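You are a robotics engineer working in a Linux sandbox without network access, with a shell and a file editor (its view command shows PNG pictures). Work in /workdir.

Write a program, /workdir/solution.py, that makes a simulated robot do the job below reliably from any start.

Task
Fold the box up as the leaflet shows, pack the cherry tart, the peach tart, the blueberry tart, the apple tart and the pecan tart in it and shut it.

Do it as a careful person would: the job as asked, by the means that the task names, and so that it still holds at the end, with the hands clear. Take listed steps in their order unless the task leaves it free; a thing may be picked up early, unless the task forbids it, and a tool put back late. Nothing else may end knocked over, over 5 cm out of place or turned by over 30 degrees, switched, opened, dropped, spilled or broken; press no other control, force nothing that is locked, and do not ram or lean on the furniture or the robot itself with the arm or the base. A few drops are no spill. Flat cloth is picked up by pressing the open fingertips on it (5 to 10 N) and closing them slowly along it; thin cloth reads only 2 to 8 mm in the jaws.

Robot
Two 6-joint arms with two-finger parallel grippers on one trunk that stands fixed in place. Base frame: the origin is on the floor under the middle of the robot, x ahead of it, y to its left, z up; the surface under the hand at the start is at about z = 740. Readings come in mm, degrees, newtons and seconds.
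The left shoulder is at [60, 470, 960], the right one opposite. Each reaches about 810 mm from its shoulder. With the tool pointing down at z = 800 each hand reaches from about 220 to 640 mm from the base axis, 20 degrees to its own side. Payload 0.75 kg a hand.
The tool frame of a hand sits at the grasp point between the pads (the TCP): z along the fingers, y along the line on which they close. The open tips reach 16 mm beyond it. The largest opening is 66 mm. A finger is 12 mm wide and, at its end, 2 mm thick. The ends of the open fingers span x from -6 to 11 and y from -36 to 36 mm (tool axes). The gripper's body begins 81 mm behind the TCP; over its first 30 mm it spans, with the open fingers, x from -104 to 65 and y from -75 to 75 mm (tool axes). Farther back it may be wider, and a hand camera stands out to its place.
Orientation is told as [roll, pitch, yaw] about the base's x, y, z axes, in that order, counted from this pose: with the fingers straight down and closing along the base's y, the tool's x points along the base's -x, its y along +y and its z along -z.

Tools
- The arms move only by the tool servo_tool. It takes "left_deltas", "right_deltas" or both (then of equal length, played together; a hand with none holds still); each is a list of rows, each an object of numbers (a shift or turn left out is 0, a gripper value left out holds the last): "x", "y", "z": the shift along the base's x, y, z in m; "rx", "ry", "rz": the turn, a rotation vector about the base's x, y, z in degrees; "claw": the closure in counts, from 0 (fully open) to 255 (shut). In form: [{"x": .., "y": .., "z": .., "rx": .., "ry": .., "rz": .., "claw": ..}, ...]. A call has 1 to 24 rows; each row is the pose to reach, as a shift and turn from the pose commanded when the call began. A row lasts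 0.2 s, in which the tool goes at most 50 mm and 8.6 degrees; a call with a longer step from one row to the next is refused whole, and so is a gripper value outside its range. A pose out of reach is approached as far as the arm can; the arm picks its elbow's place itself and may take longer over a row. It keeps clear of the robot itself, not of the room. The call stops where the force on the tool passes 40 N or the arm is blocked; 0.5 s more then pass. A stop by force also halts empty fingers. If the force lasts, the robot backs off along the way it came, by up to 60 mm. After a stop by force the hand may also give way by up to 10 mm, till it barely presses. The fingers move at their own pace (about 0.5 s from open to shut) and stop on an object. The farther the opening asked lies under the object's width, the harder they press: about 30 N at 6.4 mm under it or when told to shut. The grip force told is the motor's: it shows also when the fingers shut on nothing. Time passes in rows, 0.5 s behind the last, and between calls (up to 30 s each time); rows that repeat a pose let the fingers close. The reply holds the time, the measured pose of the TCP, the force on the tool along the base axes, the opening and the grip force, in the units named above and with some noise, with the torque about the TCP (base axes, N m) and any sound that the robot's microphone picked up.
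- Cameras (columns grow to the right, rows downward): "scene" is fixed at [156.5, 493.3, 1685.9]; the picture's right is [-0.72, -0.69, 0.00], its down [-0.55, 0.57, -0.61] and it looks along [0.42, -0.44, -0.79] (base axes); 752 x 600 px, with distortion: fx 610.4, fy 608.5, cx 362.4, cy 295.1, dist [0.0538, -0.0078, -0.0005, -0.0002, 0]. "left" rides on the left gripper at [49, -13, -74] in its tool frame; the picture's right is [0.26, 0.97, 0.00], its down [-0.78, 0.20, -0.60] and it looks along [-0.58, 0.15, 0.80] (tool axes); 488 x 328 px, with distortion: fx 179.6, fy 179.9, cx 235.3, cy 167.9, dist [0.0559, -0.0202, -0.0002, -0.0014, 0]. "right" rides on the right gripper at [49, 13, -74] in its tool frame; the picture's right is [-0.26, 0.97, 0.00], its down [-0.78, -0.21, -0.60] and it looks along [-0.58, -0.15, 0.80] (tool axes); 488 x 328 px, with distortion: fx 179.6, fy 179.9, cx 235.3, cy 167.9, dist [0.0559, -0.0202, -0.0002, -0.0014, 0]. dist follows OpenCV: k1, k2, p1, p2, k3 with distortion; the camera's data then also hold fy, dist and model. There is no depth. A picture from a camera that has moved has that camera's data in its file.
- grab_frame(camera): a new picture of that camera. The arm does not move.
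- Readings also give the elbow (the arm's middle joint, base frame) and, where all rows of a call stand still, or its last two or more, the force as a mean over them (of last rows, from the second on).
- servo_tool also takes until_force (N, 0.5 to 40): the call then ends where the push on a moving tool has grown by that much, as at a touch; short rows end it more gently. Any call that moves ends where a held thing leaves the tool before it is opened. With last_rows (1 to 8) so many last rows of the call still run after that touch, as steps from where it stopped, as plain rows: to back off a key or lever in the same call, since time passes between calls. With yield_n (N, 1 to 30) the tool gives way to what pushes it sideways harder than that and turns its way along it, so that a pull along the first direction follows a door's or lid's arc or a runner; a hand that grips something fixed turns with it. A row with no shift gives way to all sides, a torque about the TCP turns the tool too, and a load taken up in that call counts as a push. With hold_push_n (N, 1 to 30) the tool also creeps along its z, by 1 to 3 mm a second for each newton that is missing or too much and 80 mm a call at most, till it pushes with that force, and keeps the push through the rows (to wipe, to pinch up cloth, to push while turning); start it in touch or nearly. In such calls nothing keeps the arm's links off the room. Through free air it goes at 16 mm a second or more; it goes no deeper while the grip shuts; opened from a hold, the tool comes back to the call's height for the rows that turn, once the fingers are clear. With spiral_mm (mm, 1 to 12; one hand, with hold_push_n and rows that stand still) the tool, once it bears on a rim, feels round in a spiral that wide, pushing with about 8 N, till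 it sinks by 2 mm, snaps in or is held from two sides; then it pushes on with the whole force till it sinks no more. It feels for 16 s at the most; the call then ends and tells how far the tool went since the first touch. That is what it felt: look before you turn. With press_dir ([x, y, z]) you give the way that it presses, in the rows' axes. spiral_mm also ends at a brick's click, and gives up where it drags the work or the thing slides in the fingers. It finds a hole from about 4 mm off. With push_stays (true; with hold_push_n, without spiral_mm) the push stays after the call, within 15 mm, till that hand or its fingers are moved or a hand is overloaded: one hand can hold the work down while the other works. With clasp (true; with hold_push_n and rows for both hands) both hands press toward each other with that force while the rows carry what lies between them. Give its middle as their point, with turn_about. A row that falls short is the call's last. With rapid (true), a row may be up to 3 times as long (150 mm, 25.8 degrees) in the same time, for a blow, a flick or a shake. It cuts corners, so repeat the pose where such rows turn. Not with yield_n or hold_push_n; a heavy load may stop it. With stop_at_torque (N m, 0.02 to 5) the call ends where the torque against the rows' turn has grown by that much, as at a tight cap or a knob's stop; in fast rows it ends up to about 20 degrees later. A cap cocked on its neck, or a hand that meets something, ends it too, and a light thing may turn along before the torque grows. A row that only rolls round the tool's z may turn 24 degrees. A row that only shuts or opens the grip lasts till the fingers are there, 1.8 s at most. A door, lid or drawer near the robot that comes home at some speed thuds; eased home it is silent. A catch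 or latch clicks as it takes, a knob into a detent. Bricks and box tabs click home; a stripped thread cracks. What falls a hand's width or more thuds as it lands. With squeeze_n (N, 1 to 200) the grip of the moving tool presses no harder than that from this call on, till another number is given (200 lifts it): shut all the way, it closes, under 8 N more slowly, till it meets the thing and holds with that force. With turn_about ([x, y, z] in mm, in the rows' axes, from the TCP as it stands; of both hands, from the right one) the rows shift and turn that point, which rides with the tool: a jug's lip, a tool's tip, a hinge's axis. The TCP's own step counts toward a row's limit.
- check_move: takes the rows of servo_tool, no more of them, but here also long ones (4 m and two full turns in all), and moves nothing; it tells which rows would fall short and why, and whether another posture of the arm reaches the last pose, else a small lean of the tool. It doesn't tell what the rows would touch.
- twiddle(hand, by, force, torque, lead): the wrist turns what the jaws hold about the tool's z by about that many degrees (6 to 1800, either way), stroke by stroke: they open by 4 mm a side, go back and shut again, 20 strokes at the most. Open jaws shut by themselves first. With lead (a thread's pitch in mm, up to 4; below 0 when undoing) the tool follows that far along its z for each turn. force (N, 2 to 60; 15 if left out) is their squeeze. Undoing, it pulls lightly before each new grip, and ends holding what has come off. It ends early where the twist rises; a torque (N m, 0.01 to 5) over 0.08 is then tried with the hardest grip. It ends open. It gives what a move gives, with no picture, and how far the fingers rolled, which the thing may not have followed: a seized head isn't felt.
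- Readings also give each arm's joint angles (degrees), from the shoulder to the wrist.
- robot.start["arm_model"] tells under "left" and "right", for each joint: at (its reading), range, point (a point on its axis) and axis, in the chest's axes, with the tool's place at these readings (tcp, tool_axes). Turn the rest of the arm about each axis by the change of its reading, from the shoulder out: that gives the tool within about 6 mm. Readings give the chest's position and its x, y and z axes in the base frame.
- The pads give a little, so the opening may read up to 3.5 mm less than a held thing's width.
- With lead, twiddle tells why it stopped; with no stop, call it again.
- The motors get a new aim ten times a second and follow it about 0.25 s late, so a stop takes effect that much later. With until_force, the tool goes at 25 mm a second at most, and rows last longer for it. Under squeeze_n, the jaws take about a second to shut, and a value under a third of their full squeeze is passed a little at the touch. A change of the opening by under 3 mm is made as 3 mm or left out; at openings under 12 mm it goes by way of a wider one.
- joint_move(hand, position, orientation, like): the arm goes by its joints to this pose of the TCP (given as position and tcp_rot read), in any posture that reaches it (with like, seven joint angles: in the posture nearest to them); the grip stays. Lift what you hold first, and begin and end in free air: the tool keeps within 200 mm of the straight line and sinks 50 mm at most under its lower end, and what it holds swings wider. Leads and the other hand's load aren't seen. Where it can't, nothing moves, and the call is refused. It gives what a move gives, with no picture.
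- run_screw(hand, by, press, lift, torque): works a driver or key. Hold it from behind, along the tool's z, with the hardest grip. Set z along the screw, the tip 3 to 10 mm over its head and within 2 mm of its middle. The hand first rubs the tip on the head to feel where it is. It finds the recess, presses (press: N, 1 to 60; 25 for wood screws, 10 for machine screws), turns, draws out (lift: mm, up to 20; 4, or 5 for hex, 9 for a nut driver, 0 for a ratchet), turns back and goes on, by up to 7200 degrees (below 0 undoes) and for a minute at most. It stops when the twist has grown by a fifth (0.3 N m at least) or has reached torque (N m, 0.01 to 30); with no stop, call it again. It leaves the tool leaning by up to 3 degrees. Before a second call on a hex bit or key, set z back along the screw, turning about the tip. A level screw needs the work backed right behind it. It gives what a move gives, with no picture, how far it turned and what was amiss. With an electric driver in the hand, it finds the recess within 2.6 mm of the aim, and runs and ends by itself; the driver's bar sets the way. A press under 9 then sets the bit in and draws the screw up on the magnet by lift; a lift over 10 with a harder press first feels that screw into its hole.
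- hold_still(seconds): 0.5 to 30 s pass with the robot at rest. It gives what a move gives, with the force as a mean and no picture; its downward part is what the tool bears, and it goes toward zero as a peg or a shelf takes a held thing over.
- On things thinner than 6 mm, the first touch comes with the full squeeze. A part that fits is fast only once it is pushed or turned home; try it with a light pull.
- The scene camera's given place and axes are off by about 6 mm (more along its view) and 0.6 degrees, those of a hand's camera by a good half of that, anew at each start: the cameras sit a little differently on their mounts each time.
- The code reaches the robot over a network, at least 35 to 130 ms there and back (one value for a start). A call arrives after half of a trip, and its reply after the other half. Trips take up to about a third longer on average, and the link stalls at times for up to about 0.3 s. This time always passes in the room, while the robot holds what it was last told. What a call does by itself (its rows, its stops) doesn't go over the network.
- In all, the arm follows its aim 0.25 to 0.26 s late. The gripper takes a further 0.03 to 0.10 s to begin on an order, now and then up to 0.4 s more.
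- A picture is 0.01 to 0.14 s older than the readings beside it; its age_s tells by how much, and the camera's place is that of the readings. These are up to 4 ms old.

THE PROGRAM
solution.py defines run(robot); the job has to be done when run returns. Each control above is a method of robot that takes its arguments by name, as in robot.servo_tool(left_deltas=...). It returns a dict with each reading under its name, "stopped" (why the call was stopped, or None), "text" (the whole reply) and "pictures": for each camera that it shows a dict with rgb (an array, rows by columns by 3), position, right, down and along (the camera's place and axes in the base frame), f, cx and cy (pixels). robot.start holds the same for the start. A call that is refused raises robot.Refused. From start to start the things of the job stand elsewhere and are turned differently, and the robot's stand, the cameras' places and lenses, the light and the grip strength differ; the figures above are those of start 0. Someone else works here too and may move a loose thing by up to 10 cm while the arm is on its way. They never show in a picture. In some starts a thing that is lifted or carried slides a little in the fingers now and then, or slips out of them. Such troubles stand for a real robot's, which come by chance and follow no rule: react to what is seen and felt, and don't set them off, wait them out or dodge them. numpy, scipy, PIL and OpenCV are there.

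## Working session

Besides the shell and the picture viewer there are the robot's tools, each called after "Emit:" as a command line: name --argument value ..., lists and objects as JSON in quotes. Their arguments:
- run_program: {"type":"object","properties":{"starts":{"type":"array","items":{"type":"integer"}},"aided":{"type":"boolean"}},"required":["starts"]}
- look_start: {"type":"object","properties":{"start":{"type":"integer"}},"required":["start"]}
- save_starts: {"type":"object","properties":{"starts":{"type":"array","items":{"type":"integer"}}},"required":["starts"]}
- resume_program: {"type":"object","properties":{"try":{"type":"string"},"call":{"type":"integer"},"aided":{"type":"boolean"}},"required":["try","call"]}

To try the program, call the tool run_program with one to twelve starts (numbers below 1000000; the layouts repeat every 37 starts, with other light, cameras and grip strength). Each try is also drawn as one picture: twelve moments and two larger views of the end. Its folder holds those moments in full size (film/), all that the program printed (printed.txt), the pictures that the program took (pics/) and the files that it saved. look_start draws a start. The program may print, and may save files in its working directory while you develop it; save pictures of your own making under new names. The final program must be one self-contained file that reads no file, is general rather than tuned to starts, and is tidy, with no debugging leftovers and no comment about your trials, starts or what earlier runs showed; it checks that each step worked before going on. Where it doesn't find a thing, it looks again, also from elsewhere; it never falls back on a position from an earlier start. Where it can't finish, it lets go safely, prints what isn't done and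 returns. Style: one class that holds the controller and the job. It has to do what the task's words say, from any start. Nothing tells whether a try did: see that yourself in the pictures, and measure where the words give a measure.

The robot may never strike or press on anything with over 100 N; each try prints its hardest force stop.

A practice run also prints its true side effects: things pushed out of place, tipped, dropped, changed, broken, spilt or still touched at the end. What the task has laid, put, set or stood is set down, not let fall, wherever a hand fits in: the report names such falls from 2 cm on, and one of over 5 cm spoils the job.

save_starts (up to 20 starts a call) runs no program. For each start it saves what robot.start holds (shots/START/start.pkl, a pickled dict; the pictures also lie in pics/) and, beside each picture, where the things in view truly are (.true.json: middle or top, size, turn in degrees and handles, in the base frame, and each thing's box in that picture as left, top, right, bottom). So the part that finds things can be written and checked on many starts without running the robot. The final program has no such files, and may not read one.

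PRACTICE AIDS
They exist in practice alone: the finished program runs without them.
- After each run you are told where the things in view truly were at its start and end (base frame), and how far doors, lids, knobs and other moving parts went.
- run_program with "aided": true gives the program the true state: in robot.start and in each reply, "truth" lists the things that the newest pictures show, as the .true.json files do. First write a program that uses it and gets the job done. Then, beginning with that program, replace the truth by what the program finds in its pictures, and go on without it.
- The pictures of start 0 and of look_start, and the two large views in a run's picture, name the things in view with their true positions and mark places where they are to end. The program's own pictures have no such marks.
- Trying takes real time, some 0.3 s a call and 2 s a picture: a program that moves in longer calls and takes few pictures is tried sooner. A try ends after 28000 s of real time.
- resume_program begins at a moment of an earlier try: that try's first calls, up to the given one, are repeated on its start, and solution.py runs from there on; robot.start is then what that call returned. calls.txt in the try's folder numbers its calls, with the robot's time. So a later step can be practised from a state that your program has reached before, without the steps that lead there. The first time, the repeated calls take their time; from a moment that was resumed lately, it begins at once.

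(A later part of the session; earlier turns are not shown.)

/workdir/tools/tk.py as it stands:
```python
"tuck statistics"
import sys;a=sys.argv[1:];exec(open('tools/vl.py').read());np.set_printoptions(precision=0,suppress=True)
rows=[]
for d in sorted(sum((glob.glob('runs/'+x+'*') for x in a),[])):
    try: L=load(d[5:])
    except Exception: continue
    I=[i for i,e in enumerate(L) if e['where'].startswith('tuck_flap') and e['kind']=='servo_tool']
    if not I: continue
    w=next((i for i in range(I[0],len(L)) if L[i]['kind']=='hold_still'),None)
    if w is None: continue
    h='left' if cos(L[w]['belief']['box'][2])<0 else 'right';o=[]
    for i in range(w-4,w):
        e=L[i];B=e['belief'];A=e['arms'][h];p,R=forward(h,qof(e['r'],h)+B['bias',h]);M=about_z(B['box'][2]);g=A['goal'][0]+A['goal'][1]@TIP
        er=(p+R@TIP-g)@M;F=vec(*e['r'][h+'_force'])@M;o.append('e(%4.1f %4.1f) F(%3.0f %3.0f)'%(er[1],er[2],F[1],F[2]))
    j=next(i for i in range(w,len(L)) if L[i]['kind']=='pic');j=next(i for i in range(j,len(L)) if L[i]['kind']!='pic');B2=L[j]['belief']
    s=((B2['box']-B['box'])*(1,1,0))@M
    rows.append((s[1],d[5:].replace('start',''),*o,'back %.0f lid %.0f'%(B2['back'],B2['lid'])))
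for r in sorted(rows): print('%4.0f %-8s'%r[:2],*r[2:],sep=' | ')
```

Emit:
run_program --starts '[741,748,755,744,749,770,757,763,767,743,756,772]' --aided false

```text
start 741: the program ran to its end; ended at 1197 s after 688 calls; force stops 0; side effects: none; picture: runs/077_start741/film.png
truly, at the start (base frame, mm): box middle [390.0, 73.0, 741.0], turned 147.0 degrees; cherry tart middle [405.0, -430.0, 760.0], turned -38.0 degrees; box inside top [389.0, 71.0, 743.0], turned 147.0 degrees; peach tart middle [465.0, -362.0, 760.0], turned 2.0 degrees; blueberry tart middle [518.0, -289.0, 760.0], turned 42.0 degrees; apple tart middle [466.0, 507.0, 760.0], turned 6.0 degrees; pecan tart middle [553.0, 473.0, 760.0], turned 46.0 degrees; box left lid wing middle [346.0, -186.0, 741.0], turned to 0.0 degrees (shut 90.0, open 0.0); box right side middle [293.0, 136.0, 741.0], turned to 0.0 degrees (shut 90.0, open 0.0); box lid middle [260.0, -125.0, 741.0], turned to 0.0 degrees (shut 90.0, open 0.0); box right back ear middle [227.0, 36.0, 741.0], turned to 0.0 degrees (shut 90.0, open 0.0); box left back ear middle [420.0, -91.0, 741.0], turned to 0.0 degrees (shut 90.0, open 0.0); box back wall middle [323.0, -28.0, 741.0], turned to -0.0 degrees (shut 90.0, open 0.0); box lid flap middle [199.0, -217.0, 741.0], turned to 0.0 degrees (shut 90.0, open 0.0); box right front ear middle [361.0, 238.0, 741.0], turned to -0.0 degrees (shut 90.0, open 0.0); box right lid wing middle [170.0, -69.0, 741.0], turned to 0.0 degrees (shut 90.0, open 0.0)
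truly, at the end (base frame, mm): box middle [406.0, 105.0, 741.0], turned -180.0 degrees; box wall top middle [406.0, 199.0, 790.0], turned to 85.5 degrees (shut 90.0, open 0.0); box front wall middle [406.0, 202.0, 766.0], turned to 89.4 degrees (shut 90.0, open 0.0); box inner wall middle [406.0, 195.0, 766.0], turned to 93.6 degrees (shut 90.0, open 0.0); cooling board middle [463.0, -360.0, 745.0], turned -38.0 degrees; box lid flap middle [406.0, 191.0, 767.0], turned to 86.3 degrees (shut 90.0, open 0.0); box lid middle [406.0, 98.0, 788.0], turned to 93.4 degrees (shut 90.0, open 0.0); cooling board middle [509.0, 490.0, 745.0], turned -114.0 degrees; box right lid wing middle [319.0, 101.0, 769.0], turned to 89.6 degrees (shut 90.0, open 0.0); box right side middle [315.0, 105.0, 766.0], turned to 89.7 degrees (shut 90.0, open 0.0); box left lid wing middle [493.0, 102.0, 769.0], turned to 92.4 degrees (shut 90.0, open 0.0); box left side middle [498.0, 106.0, 766.0], turned to 89.7 degrees (shut 90.0, open 0.0); box back wall middle [407.0, 8.0, 766.0], turned to 87.4 degrees (shut 90.0, open 0.0)
truly, parts that move: box left lid wing turns from 90 (shut) to 0 (open) degrees: 0 at the start, 0 to 155.1 on the way, 92.4 at the end; box right side turns from 90 (shut) to 0 (open) degrees: 0 at the start, 0 to 149.5 on the way, 89.7 at the end; box lid turns from 90 (shut) to 0 (open) degrees: 0 at the start, -5.7 to 93.4 on the way, 93.4 at the end; box right back ear turns from 90 (shut) to 0 (open) degrees: 0 at the start, -40.2 to 148.7 on the way, 86.4 at the end; box left back ear turns from 90 (shut) to 0 (open) degrees: 0 at the start, -65.2 to 151.3 on the way, 89.4 at the end; box back wall turns from 90 (shut) to 0 (open) degrees: -0 at the start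, -0.5 to 90.5 on the way, 87.4 at the end; box lid flap turns from 90 (shut) to 0 (open) degrees: 0 at the start, -7.1 to 113.8 on the way, 86.3 at the end; box right front ear turns from 90 (shut) to 0 (open) degrees: -0 at the start, -40.9 to 145.3 on the way, 89.6 at the end

start 748: the program ran to its end; ended at 1157 s after 660 calls; force stops 0; side effects: none; picture: runs/077_start748/film.png
truly, at the start (base frame, mm): box middle [432.0, 175.0, 741.0], turned 172.0 degrees; cherry tart middle [541.0, -274.0, 760.0], turned 101.0 degrees; box inside top [432.0, 173.0, 743.0], turned 172.0 degrees; peach tart middle [451.0, -287.0, 760.0], turned 141.0 degrees; blueberry tart middle [364.0, -308.0, 760.0], turned -179.0 degrees; apple tart middle [578.0, 480.0, 760.0], turned -140.0 degrees; pecan tart middle [487.0, 459.0, 760.0], turned -100.0 degrees; box right lid wing middle [295.0, -48.0, 741.0], turned to 0.0 degrees (shut 90.0, open 0.0); box lid middle [400.0, -59.0, 741.0], turned to 0.0 degrees (shut 90.0, open 0.0); box right side middle [317.0, 190.0, 741.0], turned to 0.0 degrees (shut 90.0, open 0.0); box lid flap middle [385.0, -169.0, 741.0], turned to 0.0 degrees (shut 90.0, open 0.0); box right front ear middle [334.0, 312.0, 741.0], turned to -0.0 degrees (shut 90.0, open 0.0); box front wall middle [448.0, 294.0, 741.0], turned to -0.0 degrees (shut 90.0, open 0.0); box back wall middle [416.0, 55.0, 741.0], turned to -0.0 degrees (shut 90.0, open 0.0); box right back ear middle [301.0, 71.0, 741.0], turned to 0.0 degrees (shut 90.0, open 0.0); box wall top middle [452.0, 322.0, 741.0], turned to -0.0 degrees (shut 90.0, open 0.0)
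truly, at the end (base frame, mm): box wall top middle [402.0, 203.0, 790.0], turned to 87.9 degrees (shut 90.0, open 0.0); cooling board middle [452.0, -290.0, 745.0], turned 101.0 degrees; box front wall middle [402.0, 206.0, 766.0], turned to 89.4 degrees (shut 90.0, open 0.0); box inner wall middle [402.0, 199.0, 766.0], turned to 91.3 degrees (shut 90.0, open 0.0); box lid flap middle [402.0, 194.0, 768.0], turned to 86.5 degrees (shut 90.0, open 0.0); box lid middle [403.0, 102.0, 788.0], turned to 93.2 degrees (shut 90.0, open 0.0); cooling board middle [532.0, 469.0, 745.0], turned 100.0 degrees; box right lid wing middle [316.0, 104.0, 770.0], turned to 90.4 degrees (shut 90.0, open 0.0); box right side middle [311.0, 108.0, 766.0], turned to 90.1 degrees (shut 90.0, open 0.0); box left side middle [494.0, 110.0, 766.0], turned to 89.8 degrees (shut 90.0, open 0.0); box back wall middle [404.0, 11.0, 766.0], turned to 87.4 degrees (shut 90.0, open 0.0)
truly, parts that move: box right lid wing turns from 90 (shut) to 0 (open) degrees: 0 at the start, 0 to 159.2 on the way, 90.4 at the end; box lid turns from 90 (shut) to 0 (open) degrees: 0 at the start, -3.5 to 93.2 on the way, 93.2 at the end; box right side turns from 90 (shut) to 0 (open) degrees: 0 at the start, 0 to 150.5 on the way, 90.1 at the end; box lid flap turns from 90 (shut) to 0 (open) degrees: 0 at the start, -8.9 to 112.7 on the way, 86.5 at the end; box right front ear turns from 90 (shut) to 0 (open) degrees: -0 at the start, -44.5 to 147.4 on the way, 89.6 at the end; box front wall turns from 90 (shut) to 0 (open) degrees: -0 at the start, -2.6 to 90.6 on the way, 89.4 at the end; box back wall turns from 90 (shut) to 0 (open) degrees: -0 at the start, -0.3 to 90.5 on the way, 87.4 at the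 end; box right back ear turns from 90 (shut) to 0 (open) degrees: 0 at the start, -44 to 148.4 on the way, 89.4 at the end

start 755: the program ran to its end; ended at 1158 s after 661 calls; force stops 0; side effects: none; picture: runs/077_start755/film.png
truly, at the start (base frame, mm): box middle [430.0, 179.0, 741.0], turned 178.0 degrees; cherry tart middle [499.0, -377.0, 760.0], turned 67.0 degrees; box inside top [430.0, 177.0, 743.0], turned 178.0 degrees; peach tart middle [418.0, -337.0, 760.0], turned 107.0 degrees; blueberry tart middle [333.0, -306.0, 760.0], turned 147.0 degrees; apple tart middle [433.0, 583.0, 760.0], turned -87.0 degrees; pecan tart middle [393.0, 498.0, 760.0], turned -47.0 degrees; box right side middle [315.0, 182.0, 741.0], turned to 0.0 degrees (shut 90.0, open 0.0); box right lid wing middle [318.0, -58.0, 741.0], turned to 0.0 degrees (shut 90.0, open 0.0); box right front ear middle [318.0, 304.0, 741.0], turned to -0.0 degrees (shut 90.0, open 0.0); box front wall middle [434.0, 300.0, 741.0], turned to -0.0 degrees (shut 90.0, open 0.0); box right back ear middle [312.0, 62.0, 741.0], turned to 0.0 degrees (shut 90.0, open 0.0); box wall top middle [434.0, 327.0, 741.0], turned to -0.0 degrees (shut 90.0, open 0.0); box lid middle [424.0, -57.0, 741.0], turned to 0.0 degrees (shut 90.0, open 0.0); box back wall middle [427.0, 58.0, 741.0], turned to -0.0 degrees (shut 90.0, open 0.0); box inner wall middle [435.0, 354.0, 741.0], turned to 0.0 degrees (shut 90.0, open 0.0)
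truly, at the end (base frame, mm): cooling board middle [417.0, -340.0, 745.0], turned 67.0 degrees; box wall top middle [400.0, 176.0, 790.0], turned to 86.5 degrees (shut 90.0, open 0.0); box front wall middle [400.0, 180.0, 766.0], turned to 89.4 degrees (shut 90.0, open 0.0); box inner wall middle [400.0, 173.0, 766.0], turned to 92.6 degrees (shut 90.0, open 0.0); box lid flap middle [400.0, 168.0, 766.0], turned to 85.9 degrees (shut 90.0, open 0.0); cooling board middle [413.0, 540.0, 745.0], turned 153.0 degrees; box lid middle [400.0, 76.0, 787.0], turned to 93.8 degrees (shut 90.0, open 0.0); box right side middle [308.0, 83.0, 766.0], turned to 89.6 degrees (shut 90.0, open 0.0); box right lid wing middle [314.0, 78.0, 769.0], turned to 92.1 degrees (shut 90.0, open 0.0); box left side middle [492.0, 83.0, 766.0], turned to 89.9 degrees (shut 90.0, open 0.0); box back wall middle [400.0, -15.0, 766.0], turned to 87.5 degrees (shut 90.0, open 0.0)
truly, parts that move: box right side turns from 90 (shut) to 0 (open) degrees: 0 at the start, 0 to 151.2 on the way, 89.6 at the end; box right lid wing turns from 90 (shut) to 0 (open) degrees: 0 at the start, -0.2 to 161.6 on the way, 92.1 at the end; box right front ear turns from 90 (shut) to 0 (open) degrees: -0 at the start, -47.2 to 146.6 on the way, 89.6 at the end; box front wall turns from 90 (shut) to 0 (open) degrees: -0 at the start, -2.8 to 90.5 on the way, 89.4 at the end; box right back ear turns from 90 (shut) to 0 (open) degrees: 0 at the start, -46.7 to 151.4 on the way, 89.4 at the end; box wall top turns from 90 (shut) to 0 (open) degrees: -0 at the start, -0 to 97.4 on the way, 86.5 at the end; box lid turns from 90 (shut) to 0 (open) degrees: 0 at the start, -3.6 to 93.8 on the way, 93.8 at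 the end; box back wall turns from 90 (shut) to 0 (open) degrees: -0 at the start, -0.1 to 90.5 on the way, 87.5 at the end

start 744: the program ran to its end; ended at 1071 s after 629 calls; force stops 0; side effects: none; picture: runs/077_start744/film.png
truly, at the start (base frame, mm): box middle [361.0, -12.0, 741.0], turned -10.0 degrees; cherry tart middle [308.0, -324.0, 760.0], turned -79.0 degrees; box inside top [361.0, -10.0, 743.0], turned -10.0 degrees; peach tart middle [397.0, -311.0, 760.0], turned -39.0 degrees; blueberry tart middle [484.0, -289.0, 760.0], turned 1.0 degrees; apple tart middle [308.0, 472.0, 760.0], turned 84.0 degrees; pecan tart middle [359.0, 551.0, 760.0], turned 124.0 degrees; box lid middle [401.0, 221.0, 741.0], turned to 0.0 degrees (shut 90.0, open 0.0); box back wall middle [381.0, 107.0, 741.0], turned to -0.0 degrees (shut 90.0, open 0.0); box left lid wing middle [297.0, 242.0, 741.0], turned to 0.0 degrees (shut 90.0, open 0.0); box left back ear middle [267.0, 126.0, 741.0], turned to 0.0 degrees (shut 90.0, open 0.0); box right lid wing middle [505.0, 207.0, 741.0], turned to 0.0 degrees (shut 90.0, open 0.0); box right back ear middle [495.0, 88.0, 741.0], turned to 0.0 degrees (shut 90.0, open 0.0); box lid flap middle [419.0, 331.0, 741.0], turned to 0.0 degrees (shut 90.0, open 0.0); box front wall middle [341.0, -131.0, 741.0], turned to -0.0 degrees (shut 90.0, open 0.0); box wall top middle [336.0, -158.0, 741.0], turned to -0.0 degrees (shut 90.0, open 0.0)
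truly, at the end (base frame, mm): box middle [398.0, -20.0, 741.0], turned 0.0 degrees; cherry tart middle [396.0, -20.0, 753.0], turned -49.0 degrees; box inside top [398.0, -18.0, 743.0], turned 0.0 degrees; blueberry tart middle [436.0, -68.0, 753.0], turned 69.0 degrees; apple tart middle [358.0, 30.0, 753.0], turned 54.0 degrees; pecan tart middle [436.0, 29.0, 753.0], turned 20.0 degrees; cooling board middle [396.0, -308.0, 745.0], turned -79.0 degrees; box wall top middle [397.0, -114.0, 790.0], turned to 85.2 degrees (shut 90.0, open 0.0); cooling board middle [334.0, 511.0, 745.0], turned -36.0 degrees; box front wall middle [397.0, -117.0, 766.0], turned to 89.4 degrees (shut 90.0, open 0.0); box inner wall middle [397.0, -110.0, 766.0], turned to 93.9 degrees (shut 90.0, open 0.0); box lid flap middle [397.0, -105.0, 767.0], turned to 86.3 degrees (shut 90.0, open 0.0); box right front ear middle [459.0, -114.0, 766.0], turned to 89.6 degrees (shut 90.0, open 0.0); box back wall middle [398.0, 77.0, 766.0], turned to 87.5 degrees (shut 90.0, open 0.0); box right back ear middle [463.0, 73.0, 765.0], turned to 89.6 degrees (shut 90.0, open 0.0); box lid middle [398.0, -13.0, 788.0], turned to 93.4 degrees (shut 90.0, open 0.0)
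truly, parts that move: box lid turns from 90 (shut) to 0 (open) degrees: 0 at the start, -6.8 to 93.4 on the way, 93.4 at the end; box back wall turns from 90 (shut) to 0 (open) degrees: -0 at the start, -0.2 to 90.5 on the way, 87.5 at the end; box left lid wing turns from 90 (shut) to 0 (open) degrees: 0 at the start, 0 to 162.6 on the way, 95.8 at the end; box left back ear turns from 90 (shut) to 0 (open) degrees: 0 at the start, -44.1 to 150.1 on the way, 87.4 at the end; box right lid wing turns from 90 (shut) to 0 (open) degrees: 0 at the start, 0 to 172 on the way, 87.8 at the end; box right back ear turns from 90 (shut) to 0 (open) degrees: 0 at the start, -67.2 to 154 on the way, 89.6 at the end; box lid flap turns from 90 (shut) to 0 (open) degrees: 0 at the start, -8.9 to 117.9 on the way, 86.3 at the end; box front wall turns from 90 (shut) to 0 (open) degrees: -0 at the start, -3 to 90.5 on the way, 89.4 at the end

start 749: the program ran to its end; ended at 1202 s after 694 calls; force stops 0; side effects: none; picture: runs/077_start749/film.png
truly, at the start (base frame, mm): box middle [414.0, -105.0, 741.0], turned 15.0 degrees; cherry tart middle [548.0, -506.0, 760.0], turned -44.0 degrees; box inside top [414.0, -103.0, 743.0], turned 15.0 degrees; peach tart middle [614.0, -445.0, 760.0], turned -4.0 degrees; blueberry tart middle [674.0, -378.0, 760.0], turned 36.0 degrees; apple tart middle [378.0, 399.0, 760.0], turned 37.0 degrees; pecan tart middle [471.0, 414.0, 760.0], turned 77.0 degrees; box front wall middle [445.0, -222.0, 741.0], turned to -0.0 degrees (shut 90.0, open 0.0); box wall top middle [452.0, -248.0, 741.0], turned to -0.0 degrees (shut 90.0, open 0.0); box inner wall middle [458.0, -274.0, 741.0], turned to 0.0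 degrees (shut 90.0, open 0.0); box left front ear middle [333.0, -252.0, 741.0], turned to -0.0 degrees (shut 90.0, open 0.0); box right front ear middle [557.0, -194.0, 741.0], turned to -0.0 degrees (shut 90.0, open 0.0); box left side middle [302.0, -134.0, 741.0], turned to 0.0 degrees (shut 90.0, open 0.0); box left lid wing middle [252.0, 100.0, 741.0], turned to 0.0 degrees (shut 90.0, open 0.0); box left back ear middle [272.0, -17.0, 741.0], turned to 0.0 degrees (shut 90.0, open 0.0); box lid middle [355.0, 124.0, 741.0], turned to 0.0 degrees (shut 90.0, open 0.0)
truly, at the end (base frame, mm): box middle [401.0, -20.0, 741.0], turned 1.0 degrees; cherry tart middle [400.0, -22.0, 753.0], turned 51.0 degrees; box inside top [401.0, -18.0, 743.0], turned 1.0 degrees; peach tart middle [364.0, -74.0, 753.0], turned 83.0 degrees; blueberry tart middle [440.0, -69.0, 753.0], turned 118.0 degrees; apple tart middle [359.0, 28.0, 753.0], turned -38.0 degrees; pecan tart middle [436.0, 29.0, 753.0], turned -7.0 degrees; cooling board middle [424.0, 407.0, 745.0], turned -83.0 degrees; box wall top middle [402.0, -114.0, 790.0], turned to 85.0 degrees (shut 90.0, open 0.0); box front wall middle [402.0, -117.0, 766.0], turned to 89.4 degrees (shut 90.0, open 0.0); box inner wall middle [402.0, -110.0, 766.0], turned to 94.1 degrees (shut 90.0, open 0.0); box lid flap middle [402.0, -105.0, 768.0], turned to 86.5 degrees (shut 90.0, open 0.0); box right front ear middle [464.0, -113.0, 766.0], turned to 89.6 degrees (shut 90.0, open 0.0); box back wall middle [399.0, 78.0, 766.0], turned to 87.4 degrees (shut 90.0, open 0.0); box right back ear middle [464.0, 74.0, 766.0], turned to 89.4 degrees (shut 90.0, open 0.0); cooling board middle [612.0, -443.0, 745.0],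 turned -44.0 degrees
truly, parts that move: box front wall turns from 90 (shut) to 0 (open) degrees: -0 at the start, -1 to 90.7 on the way, 89.4 at the end; box wall top turns from 90 (shut) to 0 (open) degrees: -0 at the start, -0.1 to 97.5 on the way, 85 at the end; box inner wall turns from 90 (shut) to 0 (open) degrees: 0 at the start, 0 to 110 on the way, 94.1 at the end; box left front ear turns from 90 (shut) to 0 (open) degrees: -0 at the start, -35 to 145 on the way, 89.6 at the end; box right front ear turns from 90 (shut) to 0 (open) degrees: -0 at the start, -45 to 149.4 on the way, 89.6 at the end; box left side turns from 90 (shut) to 0 (open) degrees: 0 at the start, 0 to 148 on the way, 89.3 at the end; box left lid wing turns from 90 (shut) to 0 (open) degrees: 0 at the start, 0 to 161.3 on the way, 95.8 at the end; box left back ear turns from 90 (shut) to 0 (open) degrees: 0 at the start, -33.8 to 148.6 on the way, 86.3 at the end

start 770: the program ran to its end; ended at 1056 s after 626 calls; force stops 0; side effects: none; picture: runs/077_start770/film.png
truly, at the start (base frame, mm): box middle [389.0, -100.0, 741.0], turned 0.0 degrees; cherry tart middle [343.0, -477.0, 760.0], turned -97.0 degrees; box inside top [389.0, -98.0, 743.0], turned 0.0 degrees; peach tart middle [432.0, -493.0, 760.0], turned -57.0 degrees; blueberry tart middle [522.0, -500.0, 760.0], turned -17.0 degrees; apple tart middle [404.0, 372.0, 760.0], turned -136.0 degrees; pecan tart middle [314.0, 345.0, 760.0], turned -96.0 degrees; box back wall middle [390.0, 21.0, 741.0], turned to -0.0 degrees (shut 90.0, open 0.0); box left back ear middle [274.0, 21.0, 741.0], turned to 0.0 degrees (shut 90.0, open 0.0); box lid middle [390.0, 137.0, 741.0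], turned to 0.0 degrees (shut 90.0, open 0.0); box left lid wing middle [285.0, 141.0, 741.0], turned to 0.0 degrees (shut 90.0, open 0.0); box left side middle [273.0, -99.0, 741.0], turned to 0.0 degrees (shut 90.0, open 0.0); cooling board middle [432.0, -490.0, 745.0], turned -97.0 degrees; box inner wall middle [388.0, -275.0, 741.0], turned to 0.0 degrees (shut 90.0, open 0.0); box right back ear middle [505.0, 20.0, 741.0], turned to 0.0 degrees (shut 90.0, open 0.0); box wall top middle [388.0, -248.0, 741.0], turned to -0.0 degrees (shut 90.0, open 0.0)
truly, at the end (base frame, mm): box middle [395.0, -43.0, 741.0], turned -1.0 degrees; cherry tart middle [393.0, -42.0, 753.0], turned -35.0 degrees; box inside top [395.0, -41.0, 743.0], turned -1.0 degrees; peach tart middle [353.0, -92.0, 753.0], turned 37.0 degrees; blueberry tart middle [432.0, -91.0, 753.0], turned 77.0 degrees; apple tart middle [355.0, 7.0, 753.0], turned 149.0 degrees; pecan tart middle [434.0, 6.0, 753.0], turned -102.0 degrees; cooling board middle [359.0, 359.0, 745.0], turned 104.0 degrees; box wall top middle [394.0, -137.0, 790.0], turned to 87.3 degrees (shut 90.0, open 0.0); box front wall middle [394.0, -140.0, 766.0], turned to 89.4 degrees (shut 90.0, open 0.0); box inner wall middle [394.0, -133.0, 766.0], turned to 91.9 degrees (shut 90.0, open 0.0); box lid flap middle [394.0, -128.0, 768.0], turned to 86.5 degrees (shut 90.0, open 0.0); cooling board middle [432.0, -490.0, 745.0], turned -97.0 degrees; box right front ear middle [456.0, -137.0, 766.0], turned to 89.6 degrees (shut 90.0, open 0.0); box lid middle [395.0, -36.0, 788.0], turned to 93.2 degrees (shut 90.0, open 0.0); box back wall middle [396.0, 55.0, 766.0], turned to 87.4 degrees (shut 90.0, open 0.0)
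truly, parts that move: box back wall turns from 90 (shut) to 0 (open) degrees: -0 at the start, -0.2 to 90.5 on the way, 87.4 at the end; box left back ear turns from 90 (shut) to 0 (open) degrees: 0 at the start, -38.5 to 149.5 on the way, 87.1 at the end; box lid turns from 90 (shut) to 0 (open) degrees: 0 at the start, -2 to 93.2 on the way, 93.2 at the end; box left lid wing turns from 90 (shut) to 0 (open) degrees: 0 at the start, 0 to 161.5 on the way, 93.2 at the end; box left side turns from 90 (shut) to 0 (open) degrees: 0 at the start, 0 to 149.1 on the way, 89.6 at the end; box inner wall turns from 90 (shut) to 0 (open) degrees: 0 at the start, 0 to 110 on the way, 91.9 at the end; box right back ear turns from 90 (shut) to 0 (open) degrees: 0 at the start, -53.3 to 151.1 on the way, 89.4 at the end; box wall top turns from 90 (shut) to 0 (open) degrees: -0 at the start, -0 to 97.4 on the way, 87.3 at the end

start 757: the program ran to its end; ended at 1162 s after 659 calls; force stops 0; side effects: none; picture: runs/077_start757/film.png
truly, at the start (base frame, mm): box middle [464.0, 57.0, 741.0], turned -172.0 degrees; cherry tart middle [587.0, -413.0, 760.0], turned 120.0 degrees; box inside top [464.0, 56.0, 743.0], turned -172.0 degrees; peach tart middle [506.0, -453.0, 760.0], turned 160.0 degrees; blueberry tart middle [430.0, -501.0, 760.0], turned -160.0 degrees; apple tart middle [487.0, 356.0, 760.0], turned 130.0 degrees; pecan tart middle [467.0, 448.0, 760.0], turned 170.0 degrees; box right lid wing middle [393.0, -194.0, 741.0], turned to 0.0 degrees (shut 90.0, open 0.0); box right back ear middle [367.0, -78.0, 741.0], turned to 0.0 degrees (shut 90.0, open 0.0); box lid middle [497.0, -176.0, 741.0], turned to 0.0 degrees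 (shut 90.0, open 0.0); box back wall middle [481.0, -62.0, 741.0], turned to -0.0 degrees (shut 90.0, open 0.0); box right side middle [350.0, 41.0, 741.0], turned to 0.0 degrees (shut 90.0, open 0.0); box right front ear middle [333.0, 163.0, 741.0], turned to -0.0 degrees (shut 90.0, open 0.0); box lid flap middle [513.0, -286.0, 741.0], turned to 0.0 degrees (shut 90.0, open 0.0); box front wall middle [447.0, 177.0, 741.0], turned to -0.0 degrees (shut 90.0, open 0.0); box wall top middle [443.0, 204.0, 741.0], turned to -0.0 degrees (shut 90.0, open 0.0)
truly, at the end (base frame, mm): box middle [398.0, 18.0, 741.0], turned 180.0 degrees; box inside top [398.0, 17.0, 743.0], turned 180.0 degrees; cooling board middle [477.0, 402.0, 745.0], turned 10.0 degrees; box wall top middle [398.0, 112.0, 790.0], turned to 86.4 degrees (shut 90.0, open 0.0); cooling board middle [507.0, -456.0, 745.0], turned 120.0 degrees; box front wall middle [398.0, 115.0, 766.0], turned to 89.4 degrees (shut 90.0, open 0.0); box inner wall middle [398.0, 108.0, 766.0], turned to 92.7 degrees (shut 90.0, open 0.0); box right front ear middle [335.0, 112.0, 766.0], turned to 89.6 degrees (shut 90.0, open 0.0); box lid flap middle [398.0, 104.0, 767.0], turned to 86.2 degrees (shut 90.0, open 0.0); box back wall middle [398.0, -79.0, 766.0], turned to 87.5 degrees (shut 90.0, open 0.0); box lid middle [398.0, 11.0, 788.0], turned to 93.5 degrees (shut 90.0, open 0.0); box right lid wing middle [313.0, 14.0, 769.0], turned to 96.5 degrees (shut 90.0, open 0.0); box right side middle [306.0, 18.0, 766.0], turned to 89.3 degrees (shut 90.0, open 0.0); box left side middle [489.0, 18.0, 766.0], turned to 89.9 degrees (shut 90.0, open 0.0)
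truly, parts that move: box right lid wing turns from 90 (shut) to 0 (open) degrees: 0 at the start, 0 to 162.1 on the way, 96.5 at the end; box right back ear turns from 90 (shut) to 0 (open) degrees: 0 at the start, -45.2 to 150.8 on the way, 89.5 at the end; box lid turns from 90 (shut) to 0 (open) degrees: 0 at the start, -2.4 to 93.5 on the way, 93.5 at the end; box back wall turns from 90 (shut) to 0 (open) degrees: -0 at the start, -0.3 to 90.5 on the way, 87.5 at the end; box right side turns from 90 (shut) to 0 (open) degrees: 0 at the start, -2.9 to 150.8 on the way, 89.3 at the end; box right front ear turns from 90 (shut) to 0 (open) degrees: -0 at the start, -45.8 to 148.5 on the way, 89.6 at the end; box lid flap turns from 90 (shut) to 0 (open) degrees: 0 at the start, -5.3 to 118.2 on the way, 86.2 at the end; box front wall turns from 90 (shut) to 0 (open) degrees: -0 at the start, -1.4 to 90.5 on the way, 89.4 at the end

start 763: the program ran to its end; ended at 1194 s after 654 calls; force stops 0; side effects: none; picture: runs/077_start763/film.png
truly, at the start (base frame, mm): box middle [323.0, 91.0, 741.0], turned -161.0 degrees; cherry tart middle [565.0, -297.0, 760.0], turned 156.0 degrees; box inside top [323.0, 90.0, 743.0], turned -161.0 degrees; peach tart middle [524.0, -378.0, 760.0], turned -164.0 degrees; blueberry tart middle [492.0, -462.0, 760.0], turned -124.0 degrees; apple tart middle [572.0, 489.0, 760.0], turned -160.0 degrees; pecan tart middle [479.0, 501.0, 760.0], turned -120.0 degrees; box lid middle [399.0, -132.0, 741.0], turned to 0.0 degrees (shut 90.0, open 0.0); box right lid wing middle [300.0, -170.0, 741.0], turned to 0.0 degrees (shut 90.0, open 0.0); box lid flap middle [435.0, -238.0, 741.0],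 turned to 0.0 degrees (shut 90.0, open 0.0); box left lid wing middle [500.0, -102.0, 741.0], turned to 0.0 degrees (shut 90.0, open 0.0); box back wall middle [362.0, -23.0, 741.0], turned to -0.0 degrees (shut 90.0, open 0.0); box right back ear middle [252.0, -60.0, 741.0], turned to 0.0 degrees (shut 90.0, open 0.0); box left back ear middle [471.0, 15.0, 741.0], turned to 0.0 degrees (shut 90.0, open 0.0); box front wall middle [284.0, 206.0, 741.0], turned to -0.0 degrees (shut 90.0, open 0.0); box wall top middle [275.0, 232.0, 741.0], turned to -0.0 degrees (shut 90.0, open 0.0)
truly, at the end (base frame, mm): box wall top middle [400.0, 157.0, 790.0], turned to 87.2 degrees (shut 90.0, open 0.0); box front wall middle [400.0, 161.0, 766.0], turned to 89.4 degrees (shut 90.0, open 0.0); box inner wall middle [400.0, 154.0, 766.0], turned to 91.9 degrees (shut 90.0, open 0.0); box lid flap middle [400.0, 149.0, 768.0], turned to 86.5 degrees (shut 90.0, open 0.0); cooling board middle [527.0, -379.0, 745.0], turned 156.0 degrees; cooling board middle [525.0, 495.0, 745.0], turned 80.0 degrees; box lid middle [400.0, 57.0, 788.0], turned to 93.2 degrees (shut 90.0, open 0.0); box right lid wing middle [315.0, 59.0, 770.0], turned to 96.1 degrees (shut 90.0, open 0.0); box right side middle [308.0, 63.0, 766.0], turned to 89.7 degrees (shut 90.0, open 0.0); box left side middle [491.0, 64.0, 766.0], turned to 89.8 degrees (shut 90.0, open 0.0); box back wall middle [400.0, -34.0, 766.0], turned to 87.4 degrees (shut 90.0, open 0.0); leaflet middle [702.0, 203.0, 873.0], turned -85.0 degrees; box right back ear middle [336.0, -30.0, 766.0], turned to 89.4 degrees (shut 90.0, open 0.0)
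truly, parts that move: box lid turns from 90 (shut) to 0 (open) degrees: 0 at the start, -2.8 to 93.2 on the way, 93.2 at the end; box right lid wing turns from 90 (shut) to 0 (open) degrees: 0 at the start, 0 to 161.7 on the way, 96.1 at the end; box lid flap turns from 90 (shut) to 0 (open) degrees: 0 at the start, -3.3 to 116.4 on the way, 86.5 at the end; box left lid wing turns from 90 (shut) to 0 (open) degrees: 0 at the start, -0.1 to 153.4 on the way, 91.6 at the end; box back wall turns from 90 (shut) to 0 (open) degrees: -0 at the start, -0.4 to 90.5 on the way, 87.4 at the end; box right back ear turns from 90 (shut) to 0 (open) degrees: 0 at the start, -40.3 to 149.9 on the way, 89.4 at the end; box left back ear turns from 90 (shut) to 0 (open) degrees: 0 at the start, -66.1 to 151.2 on the way, 89.4 at the end; box front wall turns from 90 (shut) to 0 (open) degrees: -0 at the start, -2 to 90.5 on the way, 89.4 at the end

start 767: the program ran to its end; ended at 1194 s after 688 calls; force stops 0; side effects: none; picture: runs/077_start767/film.png
truly, at the start (base frame, mm): box middle [376.0, 97.0, 741.0], turned 153.0 degrees; cherry tart middle [307.0, -379.0, 760.0], turned -100.0 degrees; box inside top [375.0, 95.0, 743.0], turned 153.0 degrees; peach tart middle [395.0, -399.0, 760.0], turned -60.0 degrees; blueberry tart middle [484.0, -410.0, 760.0], turned -20.0 degrees; apple tart middle [439.0, 479.0, 760.0], turned -125.0 degrees; pecan tart middle [355.0, 436.0, 760.0], turned -85.0 degrees; box left lid wing middle [363.0, -165.0, 741.0], turned to 0.0 degrees (shut 90.0, open 0.0); box lid middle [270.0, -114.0, 741.0], turned to 0.0 degrees (shut 90.0, open 0.0); box left back ear middle [425.0, -63.0, 741.0], turned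 to 0.0 degrees (shut 90.0, open 0.0); box back wall middle [322.0, -11.0, 741.0], turned to -0.0 degrees (shut 90.0, open 0.0); box right side middle [273.0, 149.0, 741.0], turned to 0.0 degrees (shut 90.0, open 0.0); box lid flap middle [220.0, -213.0, 741.0], turned to 0.0 degrees (shut 90.0, open 0.0); box right lid wing middle [174.0, -69.0, 741.0], turned to 0.0 degrees (shut 90.0, open 0.0); box right front ear middle [328.0, 258.0, 741.0], turned to -0.0 degrees (shut 90.0, open 0.0); box front wall middle [430.0, 205.0, 741.0], turned to -0.0 degrees (shut 90.0, open 0.0)
truly, at the end (base frame, mm): box middle [398.0, 25.0, 741.0], turned -179.0 degrees; box inside top [398.0, 23.0, 743.0], turned -179.0 degrees; cooling board middle [395.0, -396.0, 745.0], turned -100.0 degrees; cooling board middle [397.0, 458.0, 745.0], turned 115.0 degrees; box wall top middle [396.0, 118.0, 790.0], turned to 85.5 degrees (shut 90.0, open 0.0); box front wall middle [396.0, 121.0, 766.0], turned to 89.4 degrees (shut 90.0, open 0.0); box inner wall middle [396.0, 114.0, 766.0], turned to 93.6 degrees (shut 90.0, open 0.0); box lid flap middle [396.0, 110.0, 769.0], turned to 86.7 degrees (shut 90.0, open 0.0); box back wall middle [400.0, -73.0, 766.0], turned to 87.4 degrees (shut 90.0, open 0.0); box lid middle [398.0, 18.0, 789.0], turned to 93.0 degrees (shut 90.0, open 0.0); box right lid wing middle [312.0, 19.0, 770.0], turned to 94.0 degrees (shut 90.0, open 0.0); box right side middle [306.0, 23.0, 766.0], turned to 89.4 degrees (shut 90.0, open 0.0); box left lid wing middle [485.0, 23.0, 770.0], turned to 90.5 degrees (shut 90.0, open 0.0); box left side middle [490.0, 27.0, 766.0], turned to 89.2 degrees (shut 90.0, open 0.0)
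truly, parts that move: box left lid wing turns from 90 (shut) to 0 (open) degrees: 0 at the start, 0 to 151.9 on the way, 90.5 at the end; box lid turns from 90 (shut) to 0 (open) degrees: 0 at the start, -3.1 to 93 on the way, 93 at the end; box left back ear turns from 90 (shut) to 0 (open) degrees: 0 at the start, -38.1 to 149.7 on the way, 89.4 at the end; box back wall turns from 90 (shut) to 0 (open) degrees: -0 at the start, -0.2 to 90.5 on the way, 87.4 at the end; box right side turns from 90 (shut) to 0 (open) degrees: 0 at the start, 0 to 148.7 on the way, 89.4 at the end; box lid flap turns from 90 (shut) to 0 (open) degrees: 0 at the start, -4.6 to 112.9 on the way, 86.7 at the end; box right lid wing turns from 90 (shut) to 0 (open) degrees: 0 at the start, 0 to 158 on the way, 94 at the end; box right front ear turns from 90 (shut) to 0 (open) degrees: -0 at the start, -37.6 to 146.9 on the way, 89.6 at the end

start 743: the program ran to its end; ended at 1188 s after 696 calls; force stops 0; side effects: none; picture: runs/077_start743/film.png
truly, at the start (base frame, mm): box middle [401.0, 148.0, 741.0], turned 143.0 degrees; cherry tart middle [445.0, -520.0, 760.0], turned 2.0 degrees; box inside top [400.0, 147.0, 743.0], turned 143.0 degrees; peach tart middle [447.0, -430.0, 760.0], turned 42.0 degrees; blueberry tart middle [440.0, -340.0, 760.0], turned 82.0 degrees; apple tart middle [683.0, 447.0, 760.0], turned -128.0 degrees; pecan tart middle [598.0, 407.0, 760.0], turned -88.0 degrees; box back wall middle [328.0, 51.0, 741.0], turned to -0.0 degrees (shut 90.0, open 0.0); box right side middle [308.0, 217.0, 741.0], turned to 0.0 degrees (shut 90.0, open 0.0); box right back ear middle [236.0, 121.0, 741.0], turned to 0.0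 degrees (shut 90.0, open 0.0); box left lid wing middle [342.0, -107.0, 741.0], turned to 0.0 degrees (shut 90.0, open 0.0); box left side middle [493.0, 79.0, 741.0], turned to 0.0 degrees (shut 90.0, open 0.0); box left back ear middle [421.0, -17.0, 741.0], turned to 0.0 degrees (shut 90.0, open 0.0); box front wall middle [473.0, 245.0, 741.0], turned to -0.0 degrees (shut 90.0, open 0.0); box right front ear middle [381.0, 315.0, 741.0], turned to -0.0 degrees (shut 90.0, open 0.0); box lid middle [259.0, -41.0, 741.0], turned to -0.0 degrees (shut 90.0, open 0.0)
truly, at the end (base frame, mm): box inside top [408.0, 47.0, 743.0], turned -180.0 degrees; cooling board middle [444.0, -430.0, 745.0], turned 2.0 degrees; box wall top middle [407.0, 142.0, 790.0], turned to 86.8 degrees (shut 90.0, open 0.0); box front wall middle [407.0, 146.0, 766.0], turned to 89.4 degrees (shut 90.0, open 0.0); box inner wall middle [407.0, 138.0, 766.0], turned to 92.3 degrees (shut 90.0, open 0.0); box lid flap middle [407.0, 134.0, 769.0], turned to 86.8 degrees (shut 90.0, open 0.0); box lid middle [408.0, 42.0, 789.0], turned to 92.8 degrees (shut 90.0, open 0.0); box back wall middle [408.0, -49.0, 766.0], turned to 87.4 degrees (shut 90.0, open 0.0); box right lid wing middle [321.0, 45.0, 770.0], turned to 91.4 degrees (shut 90.0, open 0.0); cooling board middle [641.0, 427.0, 745.0], turned 112.0 degrees; box right side middle [316.0, 49.0, 766.0], turned to 89.7 degrees (shut 90.0, open 0.0); box left side middle [499.0, 49.0, 766.0], turned to 89.8 degrees (shut 90.0, open 0.0)
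truly, parts that move: box back wall turns from 90 (shut) to 0 (open) degrees: -0 at the start, -0.3 to 90.5 on the way, 87.4 at the end; box right side turns from 90 (shut) to 0 (open) degrees: 0 at the start, 0 to 149.1 on the way, 89.7 at the end; box right back ear turns from 90 (shut) to 0 (open) degrees: 0 at the start, -38.5 to 149.9 on the way, 89.4 at the end; box left lid wing turns from 90 (shut) to 0 (open) degrees: 0 at the start, 0 to 156.7 on the way, 87.8 at the end; box left side turns from 90 (shut) to 0 (open) degrees: 0 at the start, 0 to 149.9 on the way, 89.8 at the end; box left back ear turns from 90 (shut) to 0 (open) degrees: 0 at the start, -41.5 to 149 on the way, 89.4 at the end; box front wall turns from 90 (shut) to 0 (open) degrees: -0 at the start, -1.9 to 90.7 on the way, 89.4 at the end; box right front ear turns from 90 (shut) to 0 (open) degrees: -0 at the start, -39.3 to 149.3 on the way, 89.6 at the end

start 756: the program ran to its end; ended at 1136 s after 634 calls; force stops 0; side effects: none; picture: runs/077_start756/film.png
truly, at the start (base frame, mm): box middle [349.0, 18.0, 741.0], turned 176.0 degrees; cherry tart middle [596.0, -592.0, 760.0], turned 21.0 degrees; box inside top [349.0, 17.0, 743.0], turned 176.0 degrees; peach tart middle [568.0, -506.0, 760.0], turned 61.0 degrees; blueberry tart middle [531.0, -424.0, 760.0], turned 101.0 degrees; apple tart middle [508.0, 412.0, 760.0], turned 141.0 degrees; pecan tart middle [471.0, 499.0, 760.0], turned -179.0 degrees; box lid middle [332.0, -217.0, 741.0], turned to 0.0 degrees (shut 90.0, open 0.0); box front wall middle [357.0, 139.0, 741.0], turned to -0.0 degrees (shut 90.0, open 0.0); box left lid wing middle [438.0, -228.0, 741.0], turned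 to 0.0 degrees (shut 90.0, open 0.0); box wall top middle [359.0, 166.0, 741.0], turned to -0.0 degrees (shut 90.0, open 0.0); box inner wall middle [361.0, 193.0, 741.0], turned to 0.0 degrees (shut 90.0, open 0.0); box lid flap middle [324.0, -328.0, 741.0], turned to 0.0 degrees (shut 90.0, open 0.0); box back wall middle [340.0, -102.0, 741.0], turned to -0.0 degrees (shut 90.0, open 0.0); box right front ear middle [242.0, 148.0, 741.0], turned to -0.0 degrees (shut 90.0, open 0.0); box right lid wing middle [226.0, -213.0, 741.0], turned to 0.0 degrees (shut 90.0, open 0.0)
truly, at the end (base frame, mm): box inside top [404.0, 17.0, 743.0], turned -180.0 degrees; cooling board middle [489.0, 455.0, 745.0], turned 21.0 degrees; box wall top middle [403.0, 112.0, 790.0], turned to 86.3 degrees (shut 90.0, open 0.0); box front wall middle [403.0, 116.0, 766.0], turned to 89.4 degrees (shut 90.0, open 0.0); box inner wall middle [403.0, 109.0, 766.0], turned to 92.8 degrees (shut 90.0, open 0.0); box lid flap middle [403.0, 104.0, 767.0], turned to 86.2 degrees (shut 90.0, open 0.0); box back wall middle [404.0, -79.0, 766.0], turned to 87.5 degrees (shut 90.0, open 0.0); cooling board middle [565.0, -507.0, 745.0], turned 21.0 degrees; box lid middle [404.0, 12.0, 788.0], turned to 93.5 degrees (shut 90.0, open 0.0); box right side middle [312.0, 18.0, 766.0], turned to 90.0 degrees (shut 90.0, open 0.0); box right lid wing middle [318.0, 14.0, 769.0], turned to 94.3 degrees (shut 90.0, open 0.0); box left side middle [495.0, 19.0, 766.0], turned to 89.9 degrees (shut 90.0, open 0.0)
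truly, parts that move: box lid turns from 90 (shut) to 0 (open) degrees: 0 at the start, -5.5 to 93.5 on the way, 93.5 at the end; box front wall turns from 90 (shut) to 0 (open) degrees: -0 at the start, -2.2 to 90.5 on the way, 89.4 at the end; box left lid wing turns from 90 (shut) to 0 (open) degrees: 0 at the start, 0 to 156.1 on the way, 93.3 at the end; box wall top turns from 90 (shut) to 0 (open) degrees: -0 at the start, -0 to 97.4 on the way, 86.3 at the end; box inner wall turns from 90 (shut) to 0 (open) degrees: 0 at the start, 0 to 109.8 on the way, 92.8 at the end; box lid flap turns from 90 (shut) to 0 (open) degrees: 0 at the start, -7.1 to 118 on the way, 86.2 at the end; box back wall turns from 90 (shut) to 0 (open) degrees: -0 at the start, -0.1 to 90.5 on the way, 87.5 at the end; box right front ear turns from 90 (shut) to 0 (open) degrees: -0 at the start, -49 to 147.8 on the way, 89.6 at the end

start 772: the program ran to its end; ended at 1100 s after 652 calls; force stops 0; side effects: none; picture: runs/077_start772/film.png
truly, at the start (base frame, mm): box middle [330.0, 70.0, 741.0], turned 159.0 degrees; cherry tart middle [516.0, -312.0, 760.0], turned -78.0 degrees; box inside top [329.0, 68.0, 743.0], turned 159.0 degrees; peach tart middle [605.0, -298.0, 760.0], turned -38.0 degrees; blueberry tart middle [692.0, -275.0, 760.0], turned 2.0 degrees; apple tart middle [424.0, 415.0, 760.0], turned -170.0 degrees; pecan tart middle [335.0, 444.0, 760.0], turned -130.0 degrees; box left lid wing middle [341.0, -192.0, 741.0], turned to 0.0 degrees (shut 90.0, open 0.0); box left back ear middle [394.0, -84.0, 741.0], turned to 0.0 degrees (shut 90.0, open 0.0); box lid middle [244.0, -150.0, 741.0], turned to -0.0 degrees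 (shut 90.0, open 0.0); box back wall middle [286.0, -43.0, 741.0], turned to -0.0 degrees (shut 90.0, open 0.0); box lid flap middle [204.0, -254.0, 741.0], turned to 0.0 degrees (shut 90.0, open 0.0); box left side middle [438.0, 28.0, 741.0], turned to 0.0 degrees (shut 90.0, open 0.0); box right side middle [222.0, 112.0, 741.0], turned to 0.0 degrees (shut 90.0, open 0.0); cooling board middle [604.0, -295.0, 745.0], turned -78.0 degrees; box right front ear middle [267.0, 226.0, 741.0], turned to -0.0 degrees (shut 90.0, open 0.0)
truly, at the end (base frame, mm): box wall top middle [401.0, 176.0, 790.0], turned to 84.9 degrees (shut 90.0, open 0.0); cooling board middle [379.0, 430.0, 745.0], turned 70.0 degrees; box front wall middle [401.0, 180.0, 766.0], turned to 89.4 degrees (shut 90.0, open 0.0); box inner wall middle [401.0, 173.0, 766.0], turned to 94.2 degrees (shut 90.0, open 0.0); box lid flap middle [401.0, 168.0, 768.0], turned to 86.6 degrees (shut 90.0, open 0.0); box lid middle [403.0, 76.0, 789.0], turned to 93.1 degrees (shut 90.0, open 0.0); cooling board middle [604.0, -295.0, 745.0], turned -78.0 degrees; box right lid wing middle [318.0, 77.0, 770.0], turned to 96.5 degrees (shut 90.0, open 0.0); box right side middle [311.0, 81.0, 766.0], turned to 89.7 degrees (shut 90.0, open 0.0); box left lid wing middle [489.0, 80.0, 770.0], turned to 90.3 degrees (shut 90.0, open 0.0); box left side middle [494.0, 84.0, 766.0], turned to 89.9 degrees (shut 90.0, open 0.0); box back wall middle [404.0, -15.0, 766.0], turned to 87.4 degrees (shut 90.0, open 0.0); leaflet middle [759.0, 208.0, 873.0], turned -87.0 degrees
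truly, parts that move: box left lid wing turns from 90 (shut) to 0 (open) degrees: 0 at the start, -0.2 to 156.8 on the way, 90.3 at the end; box left back ear turns from 90 (shut) to 0 (open) degrees: 0 at the start, -51.3 to 151 on the way, 89.4 at the end; box lid turns from 90 (shut) to 0 (open) degrees: -0 at the start, -3.9 to 93.1 on the way, 93.1 at the end; box back wall turns from 90 (shut) to 0 (open) degrees: -0 at the start, -0.4 to 90.5 on the way, 87.4 at the end; box lid flap turns from 90 (shut) to 0 (open) degrees: 0 at the start, -4.2 to 116.8 on the way, 86.6 at the end; box left side turns from 90 (shut) to 0 (open) degrees: 0 at the start, 0 to 152.5 on the way, 89.9 at the end; box right side turns from 90 (shut) to 0 (open) degrees: 0 at the start, 0 to 149.3 on the way, 89.7 at the end; box right front ear turns from 90 (shut) to 0 (open) degrees: -0 at the start, -40.1 to 146.2 on the way, 89.6 at the end
```

```bash
cd /workdir; for d in runs/077_*; do echo "${d#runs/077_}: in box $(grep -c 'in box \[' $d/out.txt) $(grep -E 'Trying|Not done|FAIL|EXC' $d/out.txt | cut -c1-90 | tr '\n' ';')"; done; python3 tools/tk.py 077 | cut -c1-14,110-140 | tr '\n' ';'; cat runs/077_start744/printed.txt | head -5
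```

```text
start741: in box 5 
start743: in box 5 
start744: in box 5 
start748: in box 5 [312 r fold_ear] 0.55 FAIL was(0 0 0) BE-=87;
start749: in box 5 
start755: in box 5 
start756: in box 5 [287 r fold_ear] 0.60 FAIL was(0 0 0) BE-=87;
start757: in box 5 
start763: in box 5 
start767: in box 5 
start770: in box 5 
start772: in box 5 
  -2 077_744    2   3) | back 89 lid 92;  -2 077_756    3   3) | back 89 lid 93;  -2 077_772    1   4) | back 89 lid 92;  -1 077_757    1   3) | back 89 lid 92;  -0 077_755    2   2) | back 89 lid 93;  -0 077_763    2   3) | back 89 lid 93;   1 077_748    1   3) | back 89 lid 92;   1 077_767    2   2) | back 90 lid 91;   1 077_770    1   4) | back 89 lid 92;   1 077_741    1   4) | back 88 lid 93;   1 077_743    1   3) | back 88 lid 92;   1 077_749    1   4) | back 88 lid 93;
```

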